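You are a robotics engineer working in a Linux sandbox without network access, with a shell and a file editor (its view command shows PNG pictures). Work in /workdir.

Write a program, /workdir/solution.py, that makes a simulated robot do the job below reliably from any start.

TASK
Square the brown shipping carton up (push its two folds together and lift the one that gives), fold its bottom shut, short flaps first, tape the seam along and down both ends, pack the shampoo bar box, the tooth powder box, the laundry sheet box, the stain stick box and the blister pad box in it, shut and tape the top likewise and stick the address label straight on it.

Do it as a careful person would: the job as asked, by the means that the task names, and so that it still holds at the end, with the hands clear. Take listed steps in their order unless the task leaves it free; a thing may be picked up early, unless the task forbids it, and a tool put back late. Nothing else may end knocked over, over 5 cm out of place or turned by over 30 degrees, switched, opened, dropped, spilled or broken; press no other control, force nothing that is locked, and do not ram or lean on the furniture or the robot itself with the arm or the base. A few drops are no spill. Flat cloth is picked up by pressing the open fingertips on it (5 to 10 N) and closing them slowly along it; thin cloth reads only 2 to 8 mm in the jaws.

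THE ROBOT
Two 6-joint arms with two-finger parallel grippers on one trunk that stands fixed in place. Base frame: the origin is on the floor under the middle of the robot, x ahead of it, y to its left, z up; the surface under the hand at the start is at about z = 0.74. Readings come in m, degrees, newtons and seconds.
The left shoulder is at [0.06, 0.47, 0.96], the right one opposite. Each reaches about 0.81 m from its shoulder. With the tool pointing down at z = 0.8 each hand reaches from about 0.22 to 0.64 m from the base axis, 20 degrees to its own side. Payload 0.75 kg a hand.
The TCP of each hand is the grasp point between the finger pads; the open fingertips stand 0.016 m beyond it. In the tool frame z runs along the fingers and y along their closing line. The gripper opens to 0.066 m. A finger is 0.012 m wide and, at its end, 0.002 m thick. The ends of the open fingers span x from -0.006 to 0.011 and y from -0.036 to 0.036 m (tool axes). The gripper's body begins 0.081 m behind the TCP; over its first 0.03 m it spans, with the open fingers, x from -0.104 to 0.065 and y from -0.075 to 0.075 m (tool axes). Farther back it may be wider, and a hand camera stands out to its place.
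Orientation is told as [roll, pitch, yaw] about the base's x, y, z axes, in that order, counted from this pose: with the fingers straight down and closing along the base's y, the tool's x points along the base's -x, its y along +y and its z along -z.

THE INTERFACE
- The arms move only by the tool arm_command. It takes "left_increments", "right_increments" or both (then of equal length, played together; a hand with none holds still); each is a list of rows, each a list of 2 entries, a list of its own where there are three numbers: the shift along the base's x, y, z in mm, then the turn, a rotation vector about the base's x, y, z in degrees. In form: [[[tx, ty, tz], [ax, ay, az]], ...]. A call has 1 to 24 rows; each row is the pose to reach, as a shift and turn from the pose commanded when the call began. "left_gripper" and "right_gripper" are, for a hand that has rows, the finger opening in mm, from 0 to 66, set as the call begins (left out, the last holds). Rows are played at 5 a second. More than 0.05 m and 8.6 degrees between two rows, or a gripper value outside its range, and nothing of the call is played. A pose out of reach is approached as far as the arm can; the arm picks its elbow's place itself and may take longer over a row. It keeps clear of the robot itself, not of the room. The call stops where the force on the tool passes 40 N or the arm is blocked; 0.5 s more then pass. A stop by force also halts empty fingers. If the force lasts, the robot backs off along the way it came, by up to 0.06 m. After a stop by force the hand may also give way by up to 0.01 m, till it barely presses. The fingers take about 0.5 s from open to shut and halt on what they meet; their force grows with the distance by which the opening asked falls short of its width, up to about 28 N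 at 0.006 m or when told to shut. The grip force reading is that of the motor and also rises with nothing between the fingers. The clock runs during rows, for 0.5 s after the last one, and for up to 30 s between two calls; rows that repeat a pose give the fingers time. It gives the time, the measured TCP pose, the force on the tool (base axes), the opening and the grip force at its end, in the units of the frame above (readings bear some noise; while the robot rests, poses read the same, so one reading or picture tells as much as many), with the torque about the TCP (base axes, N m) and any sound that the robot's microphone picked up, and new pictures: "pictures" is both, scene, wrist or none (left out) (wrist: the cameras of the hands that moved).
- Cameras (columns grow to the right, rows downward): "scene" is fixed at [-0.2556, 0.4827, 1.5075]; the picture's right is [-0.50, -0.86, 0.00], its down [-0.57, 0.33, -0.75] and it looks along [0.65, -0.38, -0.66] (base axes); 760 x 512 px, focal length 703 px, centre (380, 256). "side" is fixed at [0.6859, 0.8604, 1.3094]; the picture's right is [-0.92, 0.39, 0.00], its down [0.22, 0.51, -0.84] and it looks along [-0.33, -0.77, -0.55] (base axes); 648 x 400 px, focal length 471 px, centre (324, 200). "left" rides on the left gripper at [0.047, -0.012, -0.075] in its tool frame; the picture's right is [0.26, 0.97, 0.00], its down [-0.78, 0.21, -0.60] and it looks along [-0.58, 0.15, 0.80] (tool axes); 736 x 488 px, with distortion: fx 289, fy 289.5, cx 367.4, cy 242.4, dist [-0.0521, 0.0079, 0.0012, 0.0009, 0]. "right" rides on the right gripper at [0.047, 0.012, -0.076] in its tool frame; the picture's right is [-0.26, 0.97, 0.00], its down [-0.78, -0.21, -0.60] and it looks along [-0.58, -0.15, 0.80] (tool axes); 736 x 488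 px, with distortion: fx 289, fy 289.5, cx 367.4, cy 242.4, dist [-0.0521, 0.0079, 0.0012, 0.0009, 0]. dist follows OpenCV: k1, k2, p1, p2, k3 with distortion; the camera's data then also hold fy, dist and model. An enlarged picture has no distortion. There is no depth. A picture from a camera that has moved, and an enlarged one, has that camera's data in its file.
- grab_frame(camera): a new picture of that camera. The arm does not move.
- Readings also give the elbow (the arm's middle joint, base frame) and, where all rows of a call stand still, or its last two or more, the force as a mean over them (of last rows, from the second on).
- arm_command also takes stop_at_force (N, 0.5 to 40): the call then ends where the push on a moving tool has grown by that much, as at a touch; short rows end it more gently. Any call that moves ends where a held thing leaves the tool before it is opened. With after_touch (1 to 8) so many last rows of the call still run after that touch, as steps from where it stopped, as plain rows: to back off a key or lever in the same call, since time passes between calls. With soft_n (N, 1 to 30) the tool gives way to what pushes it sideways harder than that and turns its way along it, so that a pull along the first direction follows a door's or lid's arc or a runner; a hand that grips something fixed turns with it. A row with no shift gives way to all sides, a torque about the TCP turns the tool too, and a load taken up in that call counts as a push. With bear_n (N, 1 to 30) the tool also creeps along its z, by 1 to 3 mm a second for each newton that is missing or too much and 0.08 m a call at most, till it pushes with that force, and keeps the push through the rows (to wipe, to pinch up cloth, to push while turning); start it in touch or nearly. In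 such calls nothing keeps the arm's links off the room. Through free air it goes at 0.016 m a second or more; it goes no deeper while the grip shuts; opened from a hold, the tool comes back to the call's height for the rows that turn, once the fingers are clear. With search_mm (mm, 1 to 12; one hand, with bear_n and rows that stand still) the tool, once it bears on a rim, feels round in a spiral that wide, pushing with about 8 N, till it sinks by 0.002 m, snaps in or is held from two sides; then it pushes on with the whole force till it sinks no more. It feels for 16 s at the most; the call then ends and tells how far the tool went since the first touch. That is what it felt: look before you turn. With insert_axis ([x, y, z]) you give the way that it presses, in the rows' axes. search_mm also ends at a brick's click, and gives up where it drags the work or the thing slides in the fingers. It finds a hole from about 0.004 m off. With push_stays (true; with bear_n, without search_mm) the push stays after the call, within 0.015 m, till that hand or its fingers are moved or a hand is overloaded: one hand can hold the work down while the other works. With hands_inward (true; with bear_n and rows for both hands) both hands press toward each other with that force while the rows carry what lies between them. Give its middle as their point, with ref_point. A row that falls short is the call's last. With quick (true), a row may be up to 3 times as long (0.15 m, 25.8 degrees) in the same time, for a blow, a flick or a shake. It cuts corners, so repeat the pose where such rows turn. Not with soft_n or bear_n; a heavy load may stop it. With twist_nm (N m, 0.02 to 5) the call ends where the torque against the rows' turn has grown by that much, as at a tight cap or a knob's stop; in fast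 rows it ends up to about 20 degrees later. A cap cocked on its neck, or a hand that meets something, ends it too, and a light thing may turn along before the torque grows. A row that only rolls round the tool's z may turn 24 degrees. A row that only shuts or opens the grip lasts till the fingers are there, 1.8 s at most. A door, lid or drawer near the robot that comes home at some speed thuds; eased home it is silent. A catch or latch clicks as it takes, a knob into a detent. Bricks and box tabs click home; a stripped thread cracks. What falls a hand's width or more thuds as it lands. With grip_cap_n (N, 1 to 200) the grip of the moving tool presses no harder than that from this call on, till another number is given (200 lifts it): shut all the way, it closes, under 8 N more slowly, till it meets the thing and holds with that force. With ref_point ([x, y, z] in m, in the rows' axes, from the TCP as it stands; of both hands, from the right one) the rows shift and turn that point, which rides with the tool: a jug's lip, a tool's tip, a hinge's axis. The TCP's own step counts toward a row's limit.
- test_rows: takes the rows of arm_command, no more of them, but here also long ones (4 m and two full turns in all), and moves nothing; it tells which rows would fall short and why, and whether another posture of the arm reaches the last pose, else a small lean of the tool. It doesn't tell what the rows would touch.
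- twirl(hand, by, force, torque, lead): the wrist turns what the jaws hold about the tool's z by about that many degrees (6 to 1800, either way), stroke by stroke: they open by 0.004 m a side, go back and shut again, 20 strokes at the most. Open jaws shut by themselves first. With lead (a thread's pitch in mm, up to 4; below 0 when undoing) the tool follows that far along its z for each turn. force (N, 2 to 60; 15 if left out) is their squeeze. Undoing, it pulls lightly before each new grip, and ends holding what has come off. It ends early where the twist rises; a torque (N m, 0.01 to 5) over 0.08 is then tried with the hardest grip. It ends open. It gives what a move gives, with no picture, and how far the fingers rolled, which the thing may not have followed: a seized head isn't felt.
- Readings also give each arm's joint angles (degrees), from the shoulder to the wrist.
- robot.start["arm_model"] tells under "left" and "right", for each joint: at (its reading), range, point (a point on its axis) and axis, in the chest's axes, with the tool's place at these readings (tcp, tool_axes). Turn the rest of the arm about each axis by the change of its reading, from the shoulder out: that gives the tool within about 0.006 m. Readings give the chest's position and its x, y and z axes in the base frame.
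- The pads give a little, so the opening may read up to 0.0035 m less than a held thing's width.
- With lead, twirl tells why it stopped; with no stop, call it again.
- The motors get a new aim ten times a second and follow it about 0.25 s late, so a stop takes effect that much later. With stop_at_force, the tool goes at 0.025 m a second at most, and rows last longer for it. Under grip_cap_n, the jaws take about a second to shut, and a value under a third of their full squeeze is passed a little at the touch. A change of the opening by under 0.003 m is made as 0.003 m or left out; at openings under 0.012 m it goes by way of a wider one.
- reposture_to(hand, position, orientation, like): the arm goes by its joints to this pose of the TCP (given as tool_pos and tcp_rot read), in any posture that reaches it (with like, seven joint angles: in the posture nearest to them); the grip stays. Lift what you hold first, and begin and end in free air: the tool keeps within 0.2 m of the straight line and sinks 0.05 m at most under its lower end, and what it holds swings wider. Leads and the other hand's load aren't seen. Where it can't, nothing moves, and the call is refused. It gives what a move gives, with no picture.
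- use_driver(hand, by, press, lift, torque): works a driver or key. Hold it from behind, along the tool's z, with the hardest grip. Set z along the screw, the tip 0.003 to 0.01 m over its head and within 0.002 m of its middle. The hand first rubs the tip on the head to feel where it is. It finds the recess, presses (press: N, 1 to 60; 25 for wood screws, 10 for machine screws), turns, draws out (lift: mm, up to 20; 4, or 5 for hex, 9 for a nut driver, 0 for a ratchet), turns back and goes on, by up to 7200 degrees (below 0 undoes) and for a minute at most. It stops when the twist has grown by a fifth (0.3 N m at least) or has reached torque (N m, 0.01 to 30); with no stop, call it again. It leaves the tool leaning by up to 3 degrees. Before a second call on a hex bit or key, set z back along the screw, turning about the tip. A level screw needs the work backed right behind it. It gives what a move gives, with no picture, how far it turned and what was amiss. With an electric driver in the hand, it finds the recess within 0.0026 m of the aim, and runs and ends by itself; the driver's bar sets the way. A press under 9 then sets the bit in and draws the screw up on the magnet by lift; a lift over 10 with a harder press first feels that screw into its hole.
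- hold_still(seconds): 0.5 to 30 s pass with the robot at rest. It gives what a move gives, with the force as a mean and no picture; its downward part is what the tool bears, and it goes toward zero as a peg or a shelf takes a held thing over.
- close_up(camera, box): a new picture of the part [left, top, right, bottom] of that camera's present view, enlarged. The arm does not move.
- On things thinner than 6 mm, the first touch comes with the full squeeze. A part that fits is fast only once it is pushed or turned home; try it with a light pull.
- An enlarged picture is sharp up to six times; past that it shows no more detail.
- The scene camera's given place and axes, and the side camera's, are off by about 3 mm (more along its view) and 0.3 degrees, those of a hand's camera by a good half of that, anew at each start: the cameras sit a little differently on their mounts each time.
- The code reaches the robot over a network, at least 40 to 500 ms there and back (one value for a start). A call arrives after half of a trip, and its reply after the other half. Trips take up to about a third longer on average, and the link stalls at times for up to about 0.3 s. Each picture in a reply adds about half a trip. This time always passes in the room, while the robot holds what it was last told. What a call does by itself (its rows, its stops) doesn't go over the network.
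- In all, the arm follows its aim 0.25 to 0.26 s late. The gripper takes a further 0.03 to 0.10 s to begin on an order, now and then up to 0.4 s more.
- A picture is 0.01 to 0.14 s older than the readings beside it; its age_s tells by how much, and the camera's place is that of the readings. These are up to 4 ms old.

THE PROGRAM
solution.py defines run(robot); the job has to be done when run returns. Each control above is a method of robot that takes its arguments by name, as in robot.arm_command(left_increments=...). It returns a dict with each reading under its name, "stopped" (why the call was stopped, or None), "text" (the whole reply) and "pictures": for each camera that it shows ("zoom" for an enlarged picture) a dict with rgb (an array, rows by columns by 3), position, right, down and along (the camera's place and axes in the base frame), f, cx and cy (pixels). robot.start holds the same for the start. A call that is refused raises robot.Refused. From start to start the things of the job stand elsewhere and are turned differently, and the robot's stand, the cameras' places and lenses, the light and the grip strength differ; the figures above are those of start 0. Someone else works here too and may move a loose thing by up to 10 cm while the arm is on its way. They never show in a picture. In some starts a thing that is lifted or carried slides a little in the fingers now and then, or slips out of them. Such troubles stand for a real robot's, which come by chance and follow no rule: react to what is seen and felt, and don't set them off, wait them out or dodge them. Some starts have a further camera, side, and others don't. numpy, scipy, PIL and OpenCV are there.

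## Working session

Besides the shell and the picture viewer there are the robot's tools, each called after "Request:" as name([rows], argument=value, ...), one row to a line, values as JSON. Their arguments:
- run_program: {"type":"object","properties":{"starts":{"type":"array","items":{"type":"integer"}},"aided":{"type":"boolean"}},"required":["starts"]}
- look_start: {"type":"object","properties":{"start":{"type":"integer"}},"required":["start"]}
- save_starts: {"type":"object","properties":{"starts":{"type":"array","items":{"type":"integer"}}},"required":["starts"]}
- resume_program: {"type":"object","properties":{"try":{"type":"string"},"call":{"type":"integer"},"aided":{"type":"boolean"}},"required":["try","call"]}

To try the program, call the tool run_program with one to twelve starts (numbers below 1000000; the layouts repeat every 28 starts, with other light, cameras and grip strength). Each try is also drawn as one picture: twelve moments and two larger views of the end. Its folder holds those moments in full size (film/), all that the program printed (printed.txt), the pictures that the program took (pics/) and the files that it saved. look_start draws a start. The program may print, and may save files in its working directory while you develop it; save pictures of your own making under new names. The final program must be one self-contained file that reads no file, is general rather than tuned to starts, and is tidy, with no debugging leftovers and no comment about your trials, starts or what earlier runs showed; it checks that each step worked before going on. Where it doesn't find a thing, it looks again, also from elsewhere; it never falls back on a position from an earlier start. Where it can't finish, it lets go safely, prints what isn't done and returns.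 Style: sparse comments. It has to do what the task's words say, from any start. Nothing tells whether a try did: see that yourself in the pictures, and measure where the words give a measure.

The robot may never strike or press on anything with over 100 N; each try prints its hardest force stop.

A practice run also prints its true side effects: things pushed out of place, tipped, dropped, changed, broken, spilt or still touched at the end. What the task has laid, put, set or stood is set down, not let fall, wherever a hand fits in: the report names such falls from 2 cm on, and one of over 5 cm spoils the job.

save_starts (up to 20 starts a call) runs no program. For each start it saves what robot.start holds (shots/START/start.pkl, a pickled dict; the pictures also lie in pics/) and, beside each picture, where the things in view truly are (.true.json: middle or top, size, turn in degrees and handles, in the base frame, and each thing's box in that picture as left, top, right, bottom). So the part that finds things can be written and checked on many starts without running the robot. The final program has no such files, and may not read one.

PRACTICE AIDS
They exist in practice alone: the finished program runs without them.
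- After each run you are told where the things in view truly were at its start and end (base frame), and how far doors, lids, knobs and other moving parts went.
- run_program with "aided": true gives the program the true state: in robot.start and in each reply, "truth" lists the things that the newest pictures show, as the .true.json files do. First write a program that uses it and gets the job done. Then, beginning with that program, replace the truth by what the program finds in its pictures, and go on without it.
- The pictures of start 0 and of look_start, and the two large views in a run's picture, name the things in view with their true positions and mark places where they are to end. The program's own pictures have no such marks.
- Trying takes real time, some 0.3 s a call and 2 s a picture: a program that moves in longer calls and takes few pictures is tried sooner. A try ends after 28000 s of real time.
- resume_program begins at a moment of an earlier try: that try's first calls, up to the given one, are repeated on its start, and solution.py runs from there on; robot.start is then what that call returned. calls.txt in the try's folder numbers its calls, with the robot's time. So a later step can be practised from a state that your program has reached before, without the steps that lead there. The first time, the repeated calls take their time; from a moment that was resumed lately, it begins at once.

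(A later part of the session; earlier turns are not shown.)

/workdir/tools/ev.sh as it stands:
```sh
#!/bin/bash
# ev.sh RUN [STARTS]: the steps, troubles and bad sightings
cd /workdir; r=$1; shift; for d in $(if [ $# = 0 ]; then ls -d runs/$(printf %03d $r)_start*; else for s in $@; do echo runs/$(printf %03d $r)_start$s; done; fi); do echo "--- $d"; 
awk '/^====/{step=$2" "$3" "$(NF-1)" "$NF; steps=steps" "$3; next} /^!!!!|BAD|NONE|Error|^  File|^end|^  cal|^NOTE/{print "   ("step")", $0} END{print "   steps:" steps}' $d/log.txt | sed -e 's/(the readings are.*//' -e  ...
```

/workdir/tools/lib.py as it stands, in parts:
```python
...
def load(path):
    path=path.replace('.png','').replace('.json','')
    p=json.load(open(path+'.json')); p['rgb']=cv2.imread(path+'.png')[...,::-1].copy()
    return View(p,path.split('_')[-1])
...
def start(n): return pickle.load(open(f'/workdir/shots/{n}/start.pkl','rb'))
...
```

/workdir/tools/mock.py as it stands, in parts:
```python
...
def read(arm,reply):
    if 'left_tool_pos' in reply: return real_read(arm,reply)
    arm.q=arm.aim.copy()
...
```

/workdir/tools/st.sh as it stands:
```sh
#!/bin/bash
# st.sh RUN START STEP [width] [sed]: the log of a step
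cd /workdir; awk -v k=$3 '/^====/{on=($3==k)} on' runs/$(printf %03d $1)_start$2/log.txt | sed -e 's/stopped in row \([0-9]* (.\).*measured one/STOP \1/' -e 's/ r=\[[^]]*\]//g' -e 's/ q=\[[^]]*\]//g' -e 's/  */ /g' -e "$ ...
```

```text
truly, at the end (base frame, m): brown shipping carton middle [0.492, 0.033, 0.792], turned -86.0 degrees; tooth powder box middle [0.443, 0.088, 0.765], turned -88.0 degrees; laundry sheet box middle [0.398, 0.022, 0.795], turned -64.0 degrees; address label middle [0.363, 0.026, 0.845], turned 5.0 degrees; brown shipping carton right top flap middle [0.41, -0.053, 0.839], turned to 90.0 degrees (shut 90.0, open 0.0); brown shipping carton right wall middle [0.414, -0.096, 0.792], turned to 88.8 degrees (shut 90.0, open 0.0); brown shipping carton left top flap middle [0.4, 0.104, 0.839], turned to 90.0 degrees (shut 90.0, open 0.0); brown shipping carton left wall middle [0.396, 0.147, 0.792], turned to 88.8 degrees (shut 90.0, open 0.0); brown shipping carton back top flap middle [0.362, 0.02, 0.843], turned to 90.2 degrees (shut 90.0, open 0.0); brown shipping carton left bottom flap middle [0.4, 0.104, 0.745], turned to 89.7 degrees (shut 90.0, open 0.0); brown shipping carton front top flap middle [0.449, 0.03, 0.843], turned to 90.2 degrees (shut 90.0, open 0.0); label feeder middle [0.561, -0.389, 0.777], turned -77.0 degrees; brown shipping carton back wall middle [0.319, 0.017, 0.792], turned to 91.2 degrees (shut 90.0, open 0.0); red tape gun middle [0.643, -0.165, 0.769], turned 14.0 degrees
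truly, parts that move: brown shipping carton back bottom flap turns from 90 (shut) to 0 (open) degrees: 0 at the start, -10 to 90.3 on the way, 90 at the end; brown shipping carton left bottom flap turns from 90 (shut) to 0 (open) degrees: 0 at the start, 0 to 103.7 on the way, 89.7 at the end; brown shipping carton back wall turns from 90 (shut) to 0 (open) degrees: 178 at the start, 45 to 178 on the way, 91.2 at the end; brown shipping carton front bottom flap turns from 90 (shut) to 0 (open) degrees: 0 at the start, -5 to 90.3 on the way, 90 at the end; brown shipping carton left wall turns from 90 (shut) to 0 (open) degrees: 2 at the start, 2 to 92.1 on the way, 88.8 at the end; brown shipping carton left top flap turns from 90 (shut) to 0 (open) degrees: 0 at the start, 0 to 106.2 on the way, 90 at the end; brown shipping carton back top flap turns from 90 (shut) to 0 (open) degrees: 0 at the start, -1.5 to 90.3 on the way, 90.2 at the end; brown shipping carton front top flap turns from 90 (shut) to 0 (open) degrees: 0 at the start, -1.4 to 90.3 on the way, 90.2 at the end

start 281701: the program ran to its end; ended at 1013 s after 667 calls; force stops 0; side effects: none; picture: runs/074_start281701/film.png
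truly, at the start (base frame, m): brown shipping carton middle [0.43, 0.182, 0.742], turned -86.0 degrees; shampoo bar box middle [0.391, 0.421, 0.757], turned -93.0 degrees; brown shipping carton inside top [0.386, 0.179, 0.828], turned -86.0 degrees; tooth powder box middle [0.41, 0.576, 0.758], turned -131.0 degrees; laundry sheet box middle [0.574, 0.414, 0.755], turned -89.0 degrees; stain stick box middle [0.69, 0.47, 0.756], turned -165.0 degrees; blister pad box middle [0.695, 0.265, 0.753], turned 68.0 degrees; address label middle [0.635, -0.369, 0.815], turned -74.0 degrees; brown shipping carton back bottom flap middle [0.349, 0.006, 0.752], turned to 0.0 degrees (shut 90.0, open 0.0); brown shipping carton back wall middle [0.442, 0.013, 0.752], turned to 178.0 degrees (shut 90.0, open 0.0); brown shipping carton back top flap middle [0.536, 0.019, 0.752], turned to 0.0 degrees (shut 90.0, open 0.0); brown shipping carton front bottom flap middle [0.337, 0.175, 0.742], turned to 0.0 degrees (shut 90.0, open 0.0); brown shipping carton left bottom flap middle [0.338, 0.211, 0.749], turned to 0.0 degrees (shut 90.0, open 0.0); red tape gun middle [0.525, -0.178, 0.769], turned 6.0 degrees; brown shipping carton left wall middle [0.428, 0.217, 0.749], turned to 2.0 degrees (shut 90.0, open 0.0); brown shipping carton front top flap middle [0.524, 0.189, 0.742], turned to 0.0 degrees (shut 90.0, open 0.0)
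truly, at the end (base frame, m): brown shipping carton middle [0.455, 0.034, 0.792], turned -89.0 degrees; tooth powder box middle [0.41, 0.098, 0.765], turned -89.0 degrees; laundry sheet box middle [0.363, 0.034, 0.795], turned -67.0 degrees; address label middle [0.326, 0.041, 0.845], turned 1.0 degrees; brown shipping carton right top flap middle [0.371, -0.043, 0.839], turned to 90.0 degrees (shut 90.0, open 0.0); brown shipping carton right wall middle [0.371, -0.086, 0.792], turned to 92.0 degrees (shut 90.0, open 0.0); brown shipping carton left top flap middle [0.365, 0.114, 0.839], turned to 90.0 degrees (shut 90.0, open 0.0); brown shipping carton left wall middle [0.366, 0.157, 0.792], turned to 92.0 degrees (shut 90.0, open 0.0); brown shipping carton back top flap middle [0.325, 0.038, 0.843], turned to 90.2 degrees (shut 90.0, open 0.0); brown shipping carton front top flap middle [0.412, 0.033, 0.843], turned to 90.2 degrees (shut 90.0, open 0.0); red tape gun middle [0.52, -0.182, 0.769], turned 4.0 degrees; brown shipping carton back wall middle [0.281, 0.037, 0.792], turned to 88.0 degrees (shut 90.0, open 0.0); brown shipping carton back bottom flap middle [0.325, 0.038, 0.742], turned to 90.0 degrees (shut 90.0, open 0.0); label feeder middle [0.66, -0.362, 0.777], turned -74.0 degrees
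truly, parts that move: brown shipping carton back bottom flap turns from 90 (shut) to 0 (open) degrees: 0 at the start, -9.4 to 90.3 on the way, 90 at the end; brown shipping carton back wall turns from 90 (shut) to 0 (open) degrees: 178 at the start, 45 to 178 on the way, 88 at the end; brown shipping carton back top flap turns from 90 (shut) to 0 (open) degrees: 0 at the start, -1.1 to 90.3 on the way, 90.2 at the end; brown shipping carton front bottom flap turns from 90 (shut) to 0 (open) degrees: 0 at the start, -5.1 to 90.3 on the way, 90 at the end; brown shipping carton left bottom flap turns from 90 (shut) to 0 (open) degrees: 0 at the start, 0 to 104.3 on the way, 89.7 at the end; brown shipping carton left wall turns from 90 (shut) to 0 (open) degrees: 2 at the start, 2 to 135 on the way, 92 at the end; brown shipping carton front top flap turns from 90 (shut) to 0 (open) degrees: 0 at the start, -1.2 to 90.3 on the way, 90.2 at the end; brown shipping carton left top flap turns from 90 (shut) to 0 (open) degrees: 0 at the start, 0 to 104.8 on the way, 90 at the end

start 301472: the program ran to its end; ended at 1302 s after 814 calls; force stops 0; side effects: none; picture: runs/074_start301472/film.png
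truly, at the start (base frame, m): brown shipping carton middle [0.403, 0.055, 0.742], turned -90.0 degrees; shampoo bar box middle [0.269, 0.313, 0.757], turned 33.0 degrees; brown shipping carton inside top [0.358, 0.055, 0.828], turned -90.0 degrees; tooth powder box middle [0.503, 0.239, 0.758], turned 34.0 degrees; laundry sheet box middle [0.577, 0.371, 0.755], turned -21.0 degrees; stain stick box middle [0.44, 0.406, 0.756], turned 2.0 degrees; blister pad box middle [0.603, -0.06, 0.753], turned 166.0 degrees; address label middle [0.513, -0.48, 0.815], turned -90.0 degrees; brown shipping carton back bottom flap middle [0.309, -0.115, 0.752], turned to 0.0 degrees (shut 90.0, open 0.0); brown shipping carton back wall middle [0.403, -0.115, 0.752], turned to 178.0 degrees (shut 90.0, open 0.0); brown shipping carton front bottom flap middle [0.309, 0.055, 0.742], turned to 0.0 degrees (shut 90.0, open 0.0); brown shipping carton left wall middle [0.403, 0.09, 0.749], turned to 2.0 degrees (shut 90.0, open 0.0); brown shipping carton left bottom flap middle [0.313, 0.09, 0.749], turned to 0.0 degrees (shut 90.0, open 0.0); brown shipping carton back top flap middle [0.497, -0.115, 0.752], turned to 0.0 degrees (shut 90.0, open 0.0); brown shipping carton left top flap middle [0.493, 0.09, 0.749], turned to 0.0 degrees (shut 90.0, open 0.0); brown shipping carton front top flap middle [0.497, 0.055, 0.742], turned to 0.0 degrees (shut 90.0, open 0.0)
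truly, at the end (base frame, m): brown shipping carton middle [0.458, 0.02, 0.792], turned -87.0 degrees; shampoo bar box middle [0.331, 0.077, 0.764], turned -86.0 degrees; laundry sheet box middle [0.362, 0.018, 0.795], turned 116.0 degrees; address label middle [0.332, 0.018, 0.845], turned 3.0 degrees; brown shipping carton left top flap middle [0.366, 0.096, 0.839], turned to 90.0 degrees (shut 90.0, open 0.0); brown shipping carton right top flap middle [0.377, -0.061, 0.839], turned to 90.0 degrees (shut 90.0, open 0.0); brown shipping carton left wall middle [0.365, 0.139, 0.792], turned to 92.0 degrees (shut 90.0, open 0.0); brown shipping carton right wall middle [0.378, -0.104, 0.792], turned to 92.0 degrees (shut 90.0, open 0.0); red tape gun middle [0.416, -0.344, 0.769], turned 10.0 degrees; brown shipping carton back top flap middle [0.328, 0.018, 0.843], turned to 90.2 degrees (shut 90.0, open 0.0); brown shipping carton front top flap middle [0.415, 0.017, 0.843], turned to 90.2 degrees (shut 90.0, open 0.0); brown shipping carton back wall middle [0.285, 0.016, 0.792], turned to 88.0 degrees (shut 90.0, open 0.0); brown shipping carton back bottom flap middle [0.328, 0.018, 0.742], turned to 90.0 degrees (shut 90.0, open 0.0); label feeder middle [0.539, -0.48, 0.777], turned -90.0 degrees
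truly, parts that move: brown shipping carton back bottom flap turns from 90 (shut) to 0 (open) degrees: 0 at the start, -10.3 to 90.3 on the way, 90 at the end; brown shipping carton back wall turns from 90 (shut) to 0 (open) degrees: 178 at the start, 45 to 178 on the way, 88 at the end; brown shipping carton front bottom flap turns from 90 (shut) to 0 (open) degrees: 0 at the start, -3.4 to 90.3 on the way, 90 at the end; brown shipping carton left wall turns from 90 (shut) to 0 (open) degrees: 2 at the start, 2 to 135 on the way, 92 at the end; brown shipping carton left bottom flap turns from 90 (shut) to 0 (open) degrees: 0 at the start, 0 to 105.3 on the way, 89.7 at the end; brown shipping carton back top flap turns from 90 (shut) to 0 (open) degrees: 0 at the start, -0.6 to 90.3 on the way, 90.2 at the end; brown shipping carton left top flap turns from 90 (shut) to 0 (open) degrees: 0 at the start, 0 to 107.5 on the way, 90 at the end; brown shipping carton front top flap turns from 90 (shut) to 0 (open) degrees: 0 at the start, -0.6 to 90.3 on the way, 90.2 at the end

start 58770: the program ran to its end; ended at 1154 s after 734 calls; force stops 0; side effects: none; picture: runs/074_start58770/film.png
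truly, at the start (base frame, m): brown shipping carton middle [0.423, 0.145, 0.742], turned -96.0 degrees; shampoo bar box middle [0.499, 0.537, 0.757], turned -27.0 degrees; brown shipping carton inside top [0.379, 0.15, 0.828], turned -96.0 degrees; tooth powder box middle [0.386, 0.497, 0.758], turned 83.0 degrees; laundry sheet box middle [0.302, 0.346, 0.755], turned -26.0 degrees; stain stick box middle [0.45, 0.38, 0.756], turned -91.0 degrees; blister pad box middle [0.564, 0.408, 0.753], turned 50.0 degrees; address label middle [0.647, -0.303, 0.815], turned -75.0 degrees; brown shipping carton back bottom flap middle [0.312, -0.014, 0.752], turned to 0.0 degrees (shut 90.0, open 0.0); brown shipping carton right bottom flap middle [0.313, -0.049, 0.745], turned to -0.0 degrees (shut 90.0, open 0.0); brown shipping carton back wall middle [0.406, -0.024, 0.752], turned to 178.0 degrees (shut 90.0, open 0.0); brown shipping carton right wall middle [0.402, -0.059, 0.745], turned to 2.0 degrees (shut 90.0, open 0.0); brown shipping carton front bottom flap middle [0.33, 0.155, 0.742], turned to 0.0 degrees (shut 90.0, open 0.0); brown shipping carton left bottom flap middle [0.337, 0.19, 0.749], turned to 0.0 degrees (shut 90.0, open 0.0); brown shipping carton back top flap middle [0.499, -0.033, 0.752], turned to 0.0 degrees (shut 90.0, open 0.0); red tape gun middle [0.389, -0.223, 0.769], turned 10.0 degrees
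truly, at the end (base frame, m): brown shipping carton middle [0.468, 0.047, 0.792], turned -93.0 degrees; shampoo bar box middle [0.35, 0.113, 0.764], turned -91.0 degrees; laundry sheet box middle [0.376, 0.05, 0.795], turned 110.0 degrees; address label middle [0.339, 0.055, 0.845], turned -2.0 degrees; red tape gun middle [0.385, -0.226, 0.769], turned 11.0 degrees; brown shipping carton right top flap middle [0.378, -0.027, 0.839], turned to 89.9 degrees (shut 90.0, open 0.0); brown shipping carton right wall middle [0.375, -0.07, 0.792], turned to 90.0 degrees (shut 90.0, open 0.0); brown shipping carton left top flap middle [0.385, 0.13, 0.839], turned to 89.9 degrees (shut 90.0, open 0.0); brown shipping carton left wall middle [0.388, 0.173, 0.792], turned to 90.0 degrees (shut 90.0, open 0.0); brown shipping carton back top flap middle [0.338, 0.054, 0.843], turned to 90.2 degrees (shut 90.0, open 0.0); brown shipping carton front top flap middle [0.425, 0.049, 0.843], turned to 90.2 degrees (shut 90.0, open 0.0); brown shipping carton back wall middle [0.295, 0.056, 0.792], turned to 90.0 degrees (shut 90.0, open 0.0); brown shipping carton back bottom flap middle [0.338, 0.054, 0.742], turned to 90.0 degrees (shut 90.0, open 0.0); label feeder middle [0.672, -0.296, 0.777], turned -75.0 degrees
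truly, parts that move: brown shipping carton back bottom flap turns from 90 (shut) to 0 (open) degrees: 0 at the start, -10.2 to 90.3 on the way, 90 at the end; brown shipping carton right bottom flap turns from 90 (shut) to 0 (open) degrees: -0 at the start, -0 to 107.2 on the way, 89.8 at the end; brown shipping carton back wall turns from 90 (shut) to 0 (open) degrees: 178 at the start, 45 to 178 on the way, 90 at the end; brown shipping carton right wall turns from 90 (shut) to 0 (open) degrees: 2 at the start, 2 to 135 on the way, 90 at the end; brown shipping carton front bottom flap turns from 90 (shut) to 0 (open) degrees: 0 at the start, -4.5 to 90.3 on the way, 90 at the end; brown shipping carton left bottom flap turns from 90 (shut) to 0 (open) degrees: 0 at the start, 0 to 102.9 on the way, 89.7 at the end; brown shipping carton back top flap turns from 90 (shut) to 0 (open) degrees: 0 at the start, -0.5 to 90.3 on the way, 90.2 at the end; brown shipping carton left wall turns from 90 (shut) to 0 (open) degrees: 2 at the start, 2 to 135 on the way, 90 at the end

start 701609: the program ran to its end; ended at 1347 s after 753 calls; force stops 0; side effects: none; picture: runs/074_start701609/film.png
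truly, at the start (base frame, m): brown shipping carton middle [0.395, -0.134, 0.742], turned -59.0 degrees; shampoo bar box middle [0.316, 0.051, 0.757], turned 86.0 degrees; brown shipping carton inside top [0.357, -0.157, 0.828], turned -59.0 degrees; tooth powder box middle [0.428, 0.084, 0.758], turned 149.0 degrees; laundry sheet box middle [0.46, 0.381, 0.755], turned 138.0 degrees; stain stick box middle [0.525, 0.169, 0.756], turned -19.0 degrees; blister pad box middle [0.658, -0.157, 0.753], turned -106.0 degrees; address label middle [0.679, -0.551, 0.815], turned -89.0 degrees; brown shipping carton front bottom flap middle [0.315, -0.183, 0.742], turned to 0.0 degrees (shut 90.0, open 0.0); brown shipping carton left bottom flap middle [0.3, -0.151, 0.749], turned to 0.0 degrees (shut 90.0, open 0.0); brown shipping carton left wall middle [0.376, -0.104, 0.749], turned to 2.0 degrees (shut 90.0, open 0.0); brown shipping carton back bottom flap middle [0.403, -0.328, 0.752], turned to 0.0 degrees (shut 90.0, open 0.0); brown shipping carton back wall middle [0.483, -0.279, 0.752], turned to 178.0 degrees (shut 90.0, open 0.0); brown shipping carton left top flap middle [0.453, -0.057, 0.749], turned to 0.0 degrees (shut 90.0, open 0.0); brown shipping carton front top flap middle [0.475, -0.085, 0.742], turned to 0.0 degrees (shut 90.0, open 0.0); brown shipping carton back top flap middle [0.563, -0.23, 0.752], turned to 0.0 degrees (shut 90.0, open 0.0)
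truly, at the end (base frame, m): brown shipping carton middle [0.477, 0.023, 0.792], turned -86.0 degrees; laundry sheet box middle [0.384, 0.015, 0.795], turned 116.0 degrees; address label middle [0.351, 0.017, 0.845], turned 4.0 degrees; brown shipping carton left top flap middle [0.384, 0.096, 0.839], turned to 89.9 degrees (shut 90.0, open 0.0); brown shipping carton left wall middle [0.382, 0.139, 0.792], turned to 90.5 degrees (shut 90.0, open 0.0); brown shipping carton right top flap middle [0.397, -0.061, 0.839], turned to 89.9 degrees (shut 90.0, open 0.0); brown shipping carton right wall middle [0.399, -0.104, 0.792], turned to 90.5 degrees (shut 90.0, open 0.0); brown shipping carton back top flap middle [0.347, 0.015, 0.843], turned to 90.2 degrees (shut 90.0, open 0.0); brown shipping carton front top flap middle [0.434, 0.02, 0.843], turned to 90.2 degrees (shut 90.0, open 0.0); brown shipping carton back wall middle [0.304, 0.012, 0.792], turned to 89.5 degrees (shut 90.0, open 0.0); red tape gun middle [0.449, -0.544, 0.769], turned 10.0 degrees
truly, parts that move: brown shipping carton front bottom flap turns from 90 (shut) to 0 (open) degrees: 0 at the start, -3.5 to 90.3 on the way, 90 at the end; brown shipping carton left bottom flap turns from 90 (shut) to 0 (open) degrees: 0 at the start, 0 to 105.9 on the way, 89.7 at the end; brown shipping carton left wall turns from 90 (shut) to 0 (open) degrees: 2 at the start, 2 to 135 on the way, 90.5 at the end; brown shipping carton back bottom flap turns from 90 (shut) to 0 (open) degrees: 0 at the start, -8.3 to 90.3 on the way, 90 at the end; brown shipping carton back wall turns from 90 (shut) to 0 (open) degrees: 178 at the start, 45 to 178 on the way, 89.5 at the end; brown shipping carton left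 top flap turns from 90 (shut) to 0 (open) degrees: 0 at the start, 0 to 102.5 on the way, 89.9 at the end; brown shipping carton front top flap turns from 90 (shut) to 0 (open) degrees: 0 at the start, -0.7 to 90.3 on the way, 90.2 at the end; brown shipping carton back top flap turns from 90 (shut) to 0 (open) degrees: 0 at the start, -2.3 to 90.3 on the way, 90.2 at the end

start 534443: the program ran to its end; ended at 1025 s after 694 calls; force stops 0; side effects: none; picture: runs/074_start534443/film.png
truly, at the start (base frame, m): shampoo bar box middle [0.353, 0.503, 0.757], turned -129.0 degrees; brown shipping carton inside top [0.332, -0.007, 0.828], turned 10.0 degrees; tooth powder box middle [0.271, 0.274, 0.758], turned 21.0 degrees; laundry sheet box middle [0.389, 0.354, 0.755], turned -87.0 degrees; stain stick box middle [0.465, 0.292, 0.756], turned -97.0 degrees; blister pad box middle [0.508, 0.456, 0.753], turned 89.0 degrees; address label middle [0.439, -0.463, 0.815], turned -128.0 degrees; brown shipping carton left bottom flap middle [0.306, -0.058, 0.749], turned to 0.0 degrees (shut 90.0, open 0.0); brown shipping carton front bottom flap middle [0.341, -0.056, 0.742], turned to 0.0 degrees (shut 90.0, open 0.0); brown shipping carton left wall middle [0.29, 0.03, 0.749], turned to 2.0 degrees (shut 90.0, open 0.0); brown shipping carton back bottom flap middle [0.508, -0.025, 0.752], turned to 0.0 degrees (shut 90.0, open 0.0); brown shipping carton left top flap middle [0.274, 0.119, 0.749], turned to 0.0 degrees (shut 90.0, open 0.0); brown shipping carton back wall middle [0.491, 0.067, 0.752], turned to 178.0 degrees (shut 90.0, open 0.0); brown shipping carton front top flap middle [0.308, 0.129, 0.742], turned to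 0.0 degrees (shut 90.0, open 0.0); brown shipping carton back top flap middle [0.475, 0.159, 0.752], turned to 0.0 degrees (shut 90.0, open 0.0); brown shipping carton right top flap middle [0.51, 0.162, 0.745], turned to -0.0 degrees (shut 90.0, open 0.0)
truly, at the end (base frame, m): brown shipping carton middle [0.469, 0.021, 0.792], turned -90.0 degrees; laundry sheet box middle [0.374, 0.022, 0.795], turned -68.0 degrees; address label middle [0.341, 0.024, 0.845], turned 0.0 degrees; brown shipping carton right top flap middle [0.382, -0.058, 0.839], turned to 90.0 degrees (shut 90.0, open 0.0); brown shipping carton left top flap middle [0.382, 0.1, 0.839], turned to 90.0 degrees (shut 90.0, open 0.0); brown shipping carton right wall middle [0.381, -0.101, 0.792], turned to 90.0 degrees (shut 90.0, open 0.0); brown shipping carton left wall middle [0.382, 0.143, 0.792], turned to 90.0 degrees (shut 90.0, open 0.0); red tape gun middle [0.431, -0.296, 0.769], turned 1.0 degrees; brown shipping carton back top flap middle [0.338, 0.021, 0.843], turned to 90.2 degrees (shut 90.0, open 0.0); brown shipping carton right bottom flap middle [0.382, -0.058, 0.745], turned to 89.7 degrees (shut 90.0, open 0.0); brown shipping carton front top flap middle [0.426, 0.021, 0.843], turned to 90.2 degrees (shut 90.0, open 0.0); label feeder middle [0.46, -0.479, 0.777], turned -128.0 degrees; brown shipping carton back wall middle [0.295, 0.021, 0.792], turned to 90.0 degrees (shut 90.0, open 0.0); brown shipping carton back bottom flap middle [0.338, 0.021, 0.742], turned to 90.0 degrees (shut 90.0, open 0.0); brown shipping carton front bottom flap middle [0.426, 0.021, 0.742], turned to 90.0 degrees (shut 90.0, open 0.0)
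truly, parts that move: brown shipping carton left bottom flap turns from 90 (shut) to 0 (open) degrees: 0 at the start, 0 to 104.2 on the way, 89.7 at the end; brown shipping carton front bottom flap turns from 90 (shut) to 0 (open) degrees: 0 at the start, -3 to 90.3 on the way, 90 at the end; brown shipping carton left wall turns from 90 (shut) to 0 (open) degrees: 2 at the start, 2 to 135 on the way, 90 at the end; brown shipping carton back bottom flap turns from 90 (shut) to 0 (open) degrees: 0 at the start, -9.3 to 90.3 on the way, 90 at the end; brown shipping carton left top flap turns from 90 (shut) to 0 (open) degrees: 0 at the start, 0 to 107.7 on the way, 90 at the end; brown shipping carton back wall turns from 90 (shut) to 0 (open) degrees: 178 at the start, 45 to 178 on the way, 90 at the end; brown shipping carton front top flap turns from 90 (shut) to 0 (open) degrees: 0 at the start, -0.2 to 90.3 on the way, 90.2 at the end; brown shipping carton back top flap turns from 90 (shut) to 0 (open) degrees: 0 at the start, -1.1 to 90.3 on the way, 90.2 at the end

start 636315: the program ran to its end; ended at 1106 s after 703 calls; force stops 0; side effects: none; picture: runs/074_start636315/film.png
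truly, at the start (base frame, m): brown shipping carton middle [0.436, 0.22, 0.742], turned -89.0 degrees; shampoo bar box middle [0.632, 0.487, 0.757], turned -11.0 degrees; brown shipping carton inside top [0.392, 0.219, 0.828], turned -89.0 degrees; tooth powder box middle [0.495, 0.569, 0.758], turned 104.0 degrees; laundry sheet box middle [0.376, 0.466, 0.755], turned 158.0 degrees; stain stick box middle [0.647, 0.147, 0.756], turned 90.0 degrees; blister pad box middle [0.704, 0.355, 0.753], turned 129.0 degrees; address label middle [0.682, -0.309, 0.815], turned -81.0 degrees; brown shipping carton back bottom flap middle [0.345, 0.048, 0.752], turned to 0.0 degrees (shut 90.0, open 0.0); brown shipping carton right bottom flap middle [0.349, 0.013, 0.745], turned to -0.0 degrees (shut 90.0, open 0.0); brown shipping carton back wall middle [0.439, 0.05, 0.752], turned to 178.0 degrees (shut 90.0, open 0.0); brown shipping carton front bottom flap middle [0.342, 0.218, 0.742], turned to 0.0 degrees (shut 90.0, open 0.0); brown shipping carton left bottom flap middle [0.346, 0.254, 0.749], turned to 0.0 degrees (shut 90.0, open 0.0); brown shipping carton left wall middle [0.436, 0.255, 0.749], turned to 2.0 degrees (shut 90.0, open 0.0); brown shipping carton back top flap middle [0.533, 0.051, 0.752], turned to 0.0 degrees (shut 90.0, open 0.0); brown shipping carton left top flap middle [0.526, 0.256, 0.749], turned to 0.0 degrees (shut 90.0, open 0.0)
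truly, at the end (base frame, m): brown shipping carton middle [0.472, 0.065, 0.792], turned -94.0 degrees; laundry sheet box middle [0.377, 0.073, 0.795], turned -71.0 degrees; address label middle [0.346, 0.079, 0.845], turned -4.0 degrees; brown shipping carton right top flap middle [0.381, -0.005, 0.839], turned to 89.9 degrees (shut 90.0, open 0.0); brown shipping carton left top flap middle [0.39, 0.152, 0.839], turned to 89.9 degrees (shut 90.0, open 0.0); brown shipping carton right wall middle [0.377, -0.048, 0.792], turned to 91.5 degrees (shut 90.0, open 0.0); brown shipping carton left wall middle [0.394, 0.195, 0.792], turned to 91.5 degrees (shut 90.0, open 0.0); red tape gun middle [0.461, -0.186, 0.769], turned 6.0 degrees; brown shipping carton back top flap middle [0.342, 0.079, 0.843], turned to 90.2 degrees (shut 90.0, open 0.0); brown shipping carton front top flap middle [0.429, 0.068, 0.843], turned to 90.2 degrees (shut 90.0, open 0.0); brown shipping carton back wall middle [0.299, 0.082, 0.792], turned to 88.5 degrees (shut 90.0, open 0.0); brown shipping carton back bottom flap middle [0.342, 0.079, 0.742], turned to 90.0 degrees (shut 90.0, open 0.0); brown shipping carton front bottom flap middle [0.429, 0.068, 0.742], turned to 90.0 degrees (shut 90.0, open 0.0)
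truly, parts that move: brown shipping carton back bottom flap turns from 90 (shut) to 0 (open) degrees: 0 at the start, -8.5 to 90.3 on the way, 90 at the end; brown shipping carton right bottom flap turns from 90 (shut) to 0 (open) degrees: -0 at the start, -0 to 105 on the way, 89.7 at the end; brown shipping carton back wall turns from 90 (shut) to 0 (open) degrees: 178 at the start, 45 to 178 on the way, 88.5 at the end; brown shipping carton front bottom flap turns from 90 (shut) to 0 (open) degrees: 0 at the start, -3.8 to 90.3 on the way, 90 at the end; brown shipping carton left bottom flap turns from 90 (shut) to 0 (open) degrees: 0 at the start, 0 to 104.2 on the way, 89.7 at the end; brown shipping carton left wall turns from 90 (shut) to 0 (open) degrees: 2 at the start, 2 to 135 on the way, 91.5 at the end; brown shipping carton back top flap turns from 90 (shut) to 0 (open) degrees: 0 at the start, -1.9 to 90.3 on the way, 90.2 at the end; brown shipping carton left top flap turns from 90 (shut) to 0 (open) degrees: 0 at the start, 0 to 107.6 on the way, 89.9 at the end
```

```bash
cd /workdir; cat runs/074*/printed.txt | head; W=150 tools/ev.sh 74 | sed -e 's/^ *steps:.*25$/   all steps/' | grep -v "packed\|see calib"; python tools/strip.py 74 10,23; cp view/m.png view/tape74.png
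```

```text
--- runs/074_start154647
   ([28] 2 t=31 rt=91) NOTE pull blister pad left [677 171 753] 110
   ([693] 25 t=1053 rt=3221) end 724 1081.8 3309.669947385788
   all steps
--- runs/074_start163615
   ([28] 2 t=34 rt=106) !!!! [36] make room: the jaws missed the blister pad box
   ([41] 2 t=69 rt=173) NOTE pull blister pad left [767 366 753] 35
   ([694] 25 t=1127 rt=3347) end 725 1157.0 3422.2384371757507
   all steps
--- runs/074_start227676
   ([28] 2 t=31 rt=94) NOTE pull stain stick left [629 129 756] 50
   ([28] 2 t=31 rt=94) NOTE pull stain stick left [635 131 756] 65
   ([28] 2 t=31 rt=94)   see find_box NONE
   ([340] 13 t=511 rt=1480)   see find_box NONE
   ([368] 14 t=550 rt=1578)   see find_box NONE
   ([368] 14 t=550 rt=1578) !!!! [380] pack the tooth powder box: the tooth powder box has been moved
   ([390] 14 t=577 rt=1640)   see find_box NONE
   ([422] 15 t=624 rt=1756)   see find_box NONE
   ([452] 16 t=665 rt=1871)   see find_box NONE
   ([718] 25 t=1074 rt=3241) end 749 1102.4 3328.064285993576
   all steps
--- runs/074_start281701
   ([28] 2 t=32 rt=98) NOTE pull blister pad left [687 271 753] 95
   ([636] 25 t=982 rt=3076) end 667 1011.1 3158.1751022338867
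   all steps
--- runs/074_start301472
   ([28] 2 t=37 rt=102) NOTE pull blister pad right [607 -55 753] 50
   ([265] 10 t=448 rt=1210) !!!! [286] tape the bottom's second half: the arms were stopped: stopped in row 12 (right hand): the held thing left the t
   ([477] 15 t=769 rt=2165) !!!! [486] pack the blister pad box: the blister pad box has been moved
   ([783] 25 t=1267 rt=3722) end 814 1298.1 3812.9237492084503
   all steps
--- runs/074_start364486
   ([330] 14 t=498 rt=1474) !!!! [342] pack the tooth powder box: the arms were stopped: stopped in row 3 (left hand): the held thing left the tool
   ([678] 25 t=1024 rt=3163) end 709 1052.4 3241.54411649704
   all steps
--- runs/074_start534443
   ([663] 25 t=996 rt=3072) end 694 1024.2 3146.758259534836
   all steps
--- runs/074_start58770
   ([46] 3 t=71 rt=190) !!!! [81] square the carton up: a finger slipped off the fold
   ([703] 25 t=1121 rt=3346) end 734 1151.4 3434.734411239624
   all steps
--- runs/074_start636315
   ([28] 2 t=35 rt=104) NOTE pull stain stick left [637 158 756] 50
   ([672] 25 t=1073 rt=3254) end 703 1103.3 3342.9094564914703
   all steps
--- runs/074_start701609
   ([722] 25 t=1308 rt=3769) end 753 1342.3 3868.5722653865814
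   all steps
--- runs/074_start73932
   ([28] 2 t=33 rt=92) NOTE pull laundry sheet left [706 345 755] 35
   ([28] 2 t=33 rt=92) NOTE pull stain stick left [652 175 756] 80
   ([717] 25 t=1118 rt=3343) end 748 1146.5 3423.1649954319
   all steps
--- runs/074_start89367
   ([28] 2 t=38 rt=102) NOTE pull laundry sheet left [701 460 755] 65
   ([28] 2 t=38 rt=102) NOTE pull stain stick left [701 178 756] 102
   ([690] 25 t=1234 rt=3565) end 721 1267.4 3673.860877275467
   all steps
```

View /workdir/view/tape74.png

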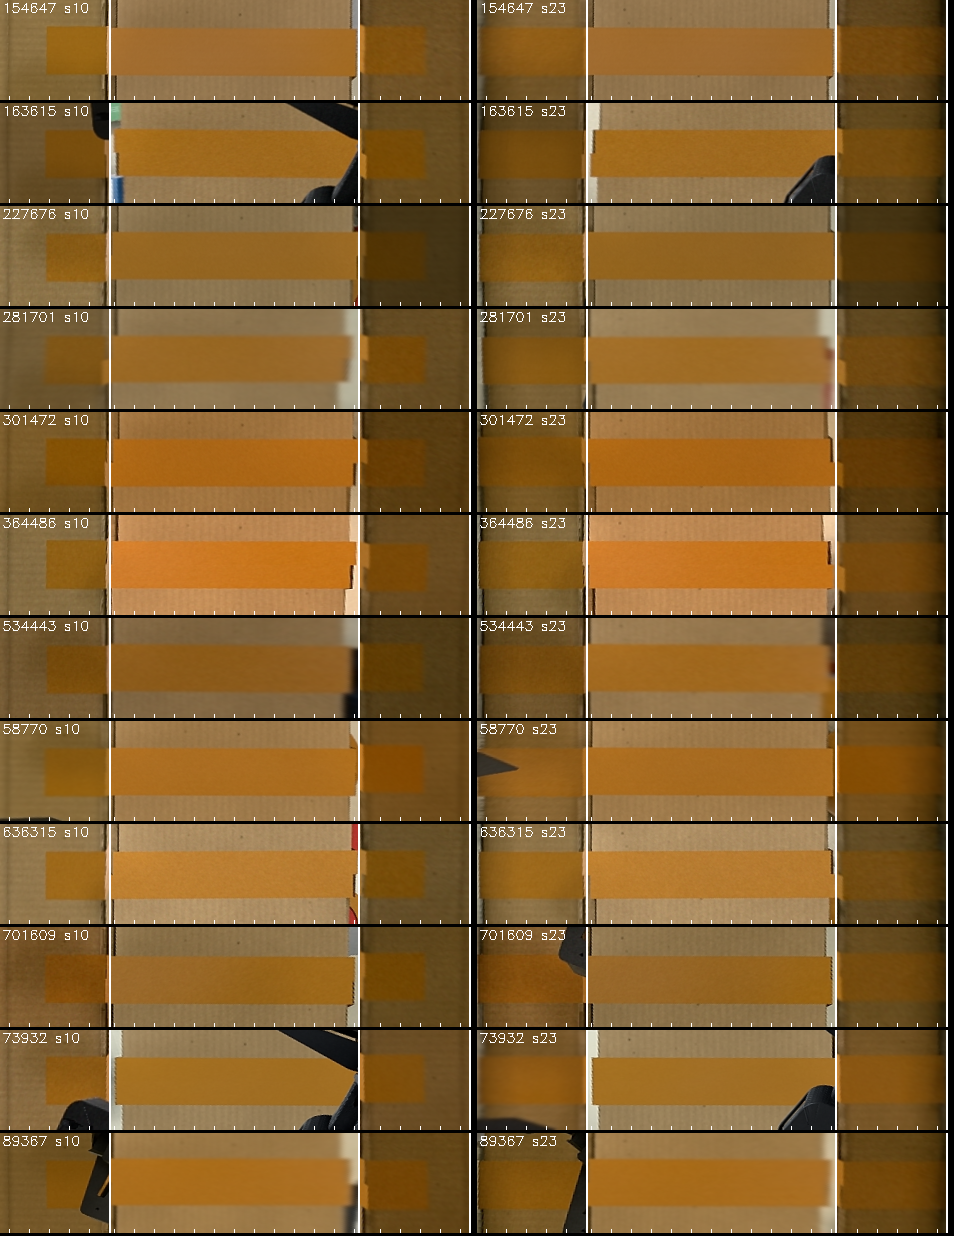

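```bash
cd /workdir; ls runs/074_start73932/film | tr '\n' ' '; python - <<'E'
import cv2,glob,numpy as np
ims=[]
for d in sorted(glob.glob('runs/074_start*')):
    f=sorted(glob.glob(d+'/film/*'))
    im=cv2.imread(d+'/film.png'); 
    if not ims: print(im.shape,[ (x.split('/')[-1],cv2.imread(x).shape) for x in f[-3:]])
    im=cv2.imread(f[-1]); im=cv2.resize(im,(440,int(440*im.shape[0]/im.shape[1])),interpolation=cv2.INTER_AREA)
    cv2.putText(im,d.split('start')[1],(4,16),0,0.55,(0,0,255),2); ims.append(im)
cv2.imwrite('view/m.png',np.vstack([np.hstack(ims[k:k+4]) for k in (0,4,8)]))
E
```

```text
00_0s.png 01_48s.png 02_81s.png 03_134s.png 04_213s.png 05_330s.png 06_460s.png 07_606s.png 08_695s.png 09_820s.png 10_957s.png 11_1148s.png (1000, 1280, 3) [('09_774s.png', (400, 640, 3)), ('10_905s.png', (400, 640, 3)), ('11_1084s.png', (400, 640, 3))]
```

View /workdir/view/m.png

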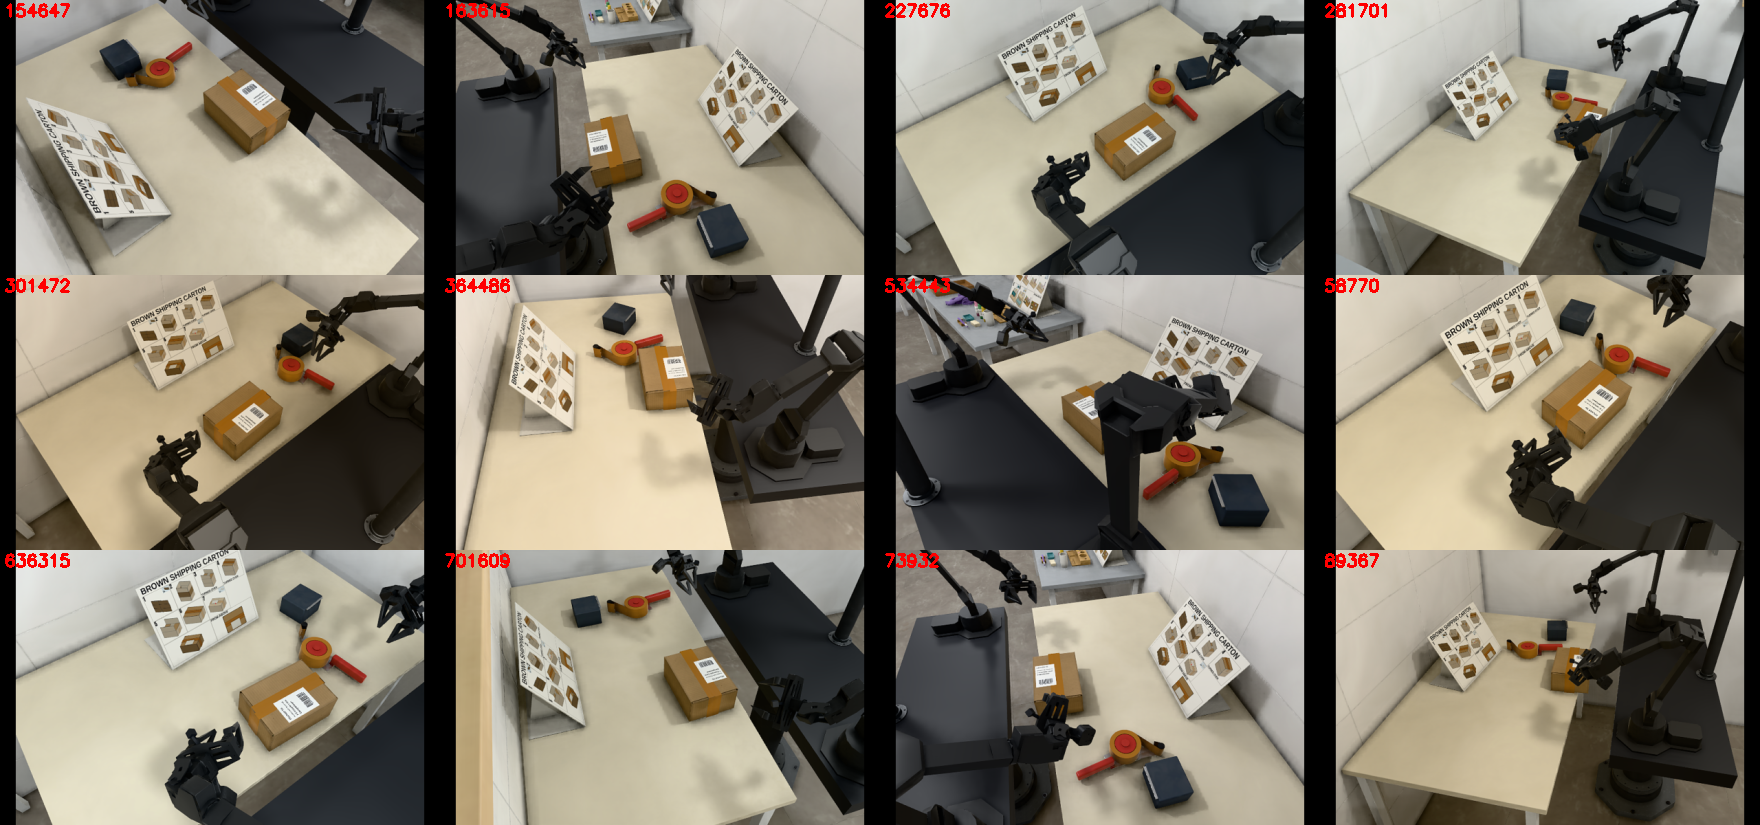

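```bash
cd /workdir; python - <<'E'
import pickle,glob
n=0;no=[]
for f in glob.glob('shots/*/start.pkl'):
    n+=1
    if 'side' not in pickle.load(open(f,'rb'))['pictures']: no.append(f.split('/')[1])
print(n,no)
for d in sorted(glob.glob('runs/07[34]*')): print(d.split('/')[1][4:], 'camera side' in open(d+'/calls.txt').read() or 'side' in open(d+'/calls.txt').read(), end='; ')
E
ls exp; cat exp/drop.py | head -30; python -m pyflakes --version; awk 'length>160' src/*.py | wc -l
```

```text
48 []
start161817 False; start175953 False; start179066 False; start261851 False; start534650 False; start58000 False; start625570 False; start668756 False; start82264 False; start827694 False; start863277 False; start937190 False; start154647 False; start163615 False; start227676 False; start281701 False; start301472 False; start364486 False; start534443 False; start58770 False; start636315 False; start701609 False; start73932 False; start89367 False; dev.py
drop.py
e1.py
e10.py
e11.py
e12.py
e13.py
e14.py
e15.py
e16.py
e17.py
e18.py
e19.py
e2.py
e20.py
e21.py
e22.py
e23.py
e24.py
e25.py
e26.py
e27.py
e28.py
e29.py
e3.py
e30.py
e31.py
e32.py
e33.py
e34.py
e4.py
e5.py
e6.py
e7.py
e8.py
e8a.py
e9.py
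geo.py
gun.py
keep.py
label.py
nohelp.py
once.py
state.py
until.py
HELP = False
plain_steps = Job.steps
def drop_steps(s):
    def flip(k):
        def f():
            if k in s.dropped: return
            s.take_gun(); home = s.gun_place
            other = home.turned(home.R[:, 0], 180).turned(Z, (0, 35, -30)[k]).moved((0, 0.01 * k, 0))
            s.gun_place = other
            try:
                s.swing(right=s.right.goal.turned(s.right.goal.R[:, 2], 180), turn=25)
                s.put_gun()
            finally: s.gun_place = home
            s.dropped.add(k); s.gun_fell = True; s.gun = home.moved((0.05, 0.1, 0))
            raise Trouble("flipped on purpose")
        return f
    s.dropped = set()
    steps = plain_steps(s)
    return steps[:2] + [("flip %d" % k, flip(k)) for k in range(2)] + steps[2:5]
Job.steps = drop_steps
plain_feel = Machine.feel
def feel(s, *arms, **k):
    if len(arms) == 1 and 'ajar' not in s.dropped and sys._getframe(1).f_code.co_name == 'raise_wall':
        s.dropped.add('ajar'); raise Trouble('let go on purpose')
    return plain_feel(s, *arms, **k)
Machine.feel = feel
2
python3.13: No module named pyflakes
```

```bash
cd /workdir; for d in runs/07[34]*; do ls $d/pics | grep -c "_side.png"; done | tr '\n' ' '; echo; for f in src/*.py; do cat $f; echo; echo; done > /tmp/final.py; python - <<'E'
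import ast,re,collections
src=open('/tmp/final.py').read(); t=ast.parse(src)
loads=collections.Counter(n.id for n in ast.walk(t) if isinstance(n,ast.Name) and isinstance(n.ctx,ast.Load))
attrs=collections.Counter(n.attr for n in ast.walk(t) if isinstance(n,ast.Attribute) and isinstance(n.ctx,ast.Load))
for n in ast.walk(t):
    if isinstance(n,(ast.FunctionDef,ast.ClassDef)) and not n.name.startswith('__') and not loads[n.name] and not attrs[n.name]: print('unused def',n.name)
    if isinstance(n,ast.Attribute) and isinstance(n.ctx,ast.Store) and not attrs[n.attr]: print('unused attr',n.attr)
    if isinstance(n,ast.Name) and isinstance(n.ctx,ast.Store) and not loads[n.id] and not attrs[n.id] and n.id!='_': print('unused name',n.id,n.lineno)
    if isinstance(n,(ast.Import,ast.ImportFrom)):
        for a in n.names:
            if not loads[a.asname or a.name]: print('unused import',a.name)
    if isinstance(n,ast.FunctionDef):
        L={m.id for m in ast.walk(n) if isinstance(m,ast.Name) and isinstance(m.ctx,ast.Load)}
        for a in n.args.args:
            if a.arg not in L and a.arg not in('self','cls'): print('unused arg',n.name,a.arg)
        for m in ast.walk(n):
            if isinstance(m,ast.Name) and isinstance(m.ctx,ast.Store) and m.id not in L and m.id!='_': print('unused local',n.name,m.id)
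lens=[len(l) for l in src.split('\n')]
print(len(lens),[ (k,sum(x>k for x in lens)) for k in (120,130,140,150,160)])
E
grep -n "#" /tmp/final.py | cut -c1-170
```

```text
16 11 11 13 17 13 13 24 11 12 10 11 13 13 14 10 16 11 10 11 11 14 13 13 
unused def to_rpy
unused def run
unused def jacobian
unused name SPRUNG 690
unused attr force
2163 [(120, 130), (130, 61), (140, 32), (150, 9), (160, 2)]
699:# On its side as it belongs, on the other side, on its back, and upright.
905:        # The shadow at its foot is brown too, so those edges count little.
998:# Poses from which the hands' cameras have the table in view past the fingers.
1089:        fell, self.gun_fell = self.gun_fell, True  # If it doesn't show, it is next looked for as fallen.
1143:# In the order of packing: the hand's pitches and shifts on the box, the carton's end that it goes to, and its lean there.
1299:            if self.flat:  # The lower finger goes ahead of the box and must not push the flat carton off the table.
1322:# The left hand's dip, the right fingertip's rise and the push, taken in turn till the carton opens.
1417:        # The left fingertip has to meet the lower of the two layers, or it holds the upper one down.
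1454:        # The left fingertip would jam on the table, so it rises with the wall.
1630:# Lifted, the gun turns about the fingertips till it hangs nearly in line with the fingers.
1689:                    # On a stretched arm the joints' friction reads as a great force.
1723:            # It goes back where it lay, give or take a finger's width for room.
1727:        flipped = gun.R[2, 2] < 0  # Then it has to turn on past the fingers' line, as it does only in a light grip.
1818:        if bare[6]:  # A gap on the wall is mended from below up over the edge, which leaves out no height.
```

```bash
cd /workdir; tools/st.sh 74 163615 2 170 's/# .*||/||/; s/# .*//' | head -42 | cut -c1-170
```

```text
==== [28] 2 make room t=34 rt=106
[29] pick:6 | l [666 478 847] d=[-0.1 3.3 -1.6] F=[2 1 2] w=66.0 
[30] pick:7 | l [667 472 849] d=[0.4 -2.4 -0.5] F=[8 2 -6] w=66.0 
 see find_box [732, 409, 753]/-45
[32] pick:10 | l [694 444 798] d=[-0.9 -3.2 -0.4] F=[-11 -1 4] w=66.0 
[33] pick:11 | l [695 448 799] d=[0.6 0.7 0.7] F=[-12 -2 2] w=66.0 
 share still_there 0.50
 share still_there 0.46
[35] pick:13 | l [712 430 764] d=[-0.7 0.6 1.7] F=[-13 -1 3] w=66.0 
[36] pick:14 | l [715 430 764] d=[1.9 0.9 1.7] F=[-1 0 1] w=0.5 
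!!!! [36] make room: the jaws missed the blister pad box
==== [36] 2 recover t=61 rt=158
[39] back_off:2 | l [714 430 764] d=[1.8 0.9 1.4] F=[-1 1 1] w=0.5 | r [300 -501 1031] d=[-0.1 -0.8 0.8] F=[0 0 -1] w=66.0 
[40] open_free_hands:3 | l [714 430 763] d=[1.0 1.0 0.6] F=[-6 0 2] w=50.3 | r [300 -501 1031] d=[-0.2 -1.1 0.8] F=[3 -1 1] w=50.0 
[41] back_off:14 | l [698 445 980] d=[-0.9 2.3 0.1] F=[2 -1 -4] w=50.3 | r [301 -500 1098] d=[0.4 0.2 -1.7] F=[-4 0 -5] w=50.0 
==== [41] 2 make room t=69 rt=173
[44] find_boxes:6 | l [300 459 1100] d=[0.3 -1.1 0.4] F=[5 1 3] w=66.0 
 see find_box [362, 340, 757]/88
 see find_box [377, 522, 758]/124
 see find_box [483, 377, 755]/92
 see find_box [603, 408, 756]/92
 see find_box [767, 366, 753]/-45
 see find_flat [501, 64, 740]/-90
NOTE pull blister pad left [767, 366, 753] 35
[46] pull_in:13 | l [695 378 861] d=[0.3 -2.0 0.5] F=[-12 2 1] w=66.0 
[47] pull_in:14 | l [695 381 861] d=[0.7 1.0 0.6] F=[10 -2 0] w=66.0 
 see find_box [769, 365, 753]/-44
[49] pull_in:17 | l [728 375 783] d=[-0.2 1.9 0.8] F=[-16 2 2] w=43.0 
[50] pull_in:18 | l [727 375 782] d=[-0.8 1.7 -0.6] F=[-15 2 2] w=43.0 
 share still_there 0.02
 share still_there 0.92
[52] pull_in:20 | l [732 374 771] d=[-0.8 0.8 1.3] F=[-14 3 6] w=43.2 
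[53] pull_in:21 | l [699 378 771] d=[0.8 0.0 1.2] F=[15 -2 0] w=43.7 
[54] pull_in:22 | l [680 381 850] d=[0.9 0.3 -0.2] F=[15 -2 -3] w=43.0 
[57] find_boxes:6 | l [300 460 1101] d=[-0.2 -0.1 1.0] F=[6 2 3] w=66.0 
 see find_box [362, 340, 757]/88
 see find_box [377, 522, 758]/123
 see find_box [483, 377, 755]/92
 see find_box [603, 408, 756]/92
 see find_box [734, 370, 753]/-44
 see find_flat [502, 64, 740]/-90
[59] pick:6 | l [669 435 852] d=[1.2 0.6 2.5] F=[-8 -1 2] w=66.0 
```

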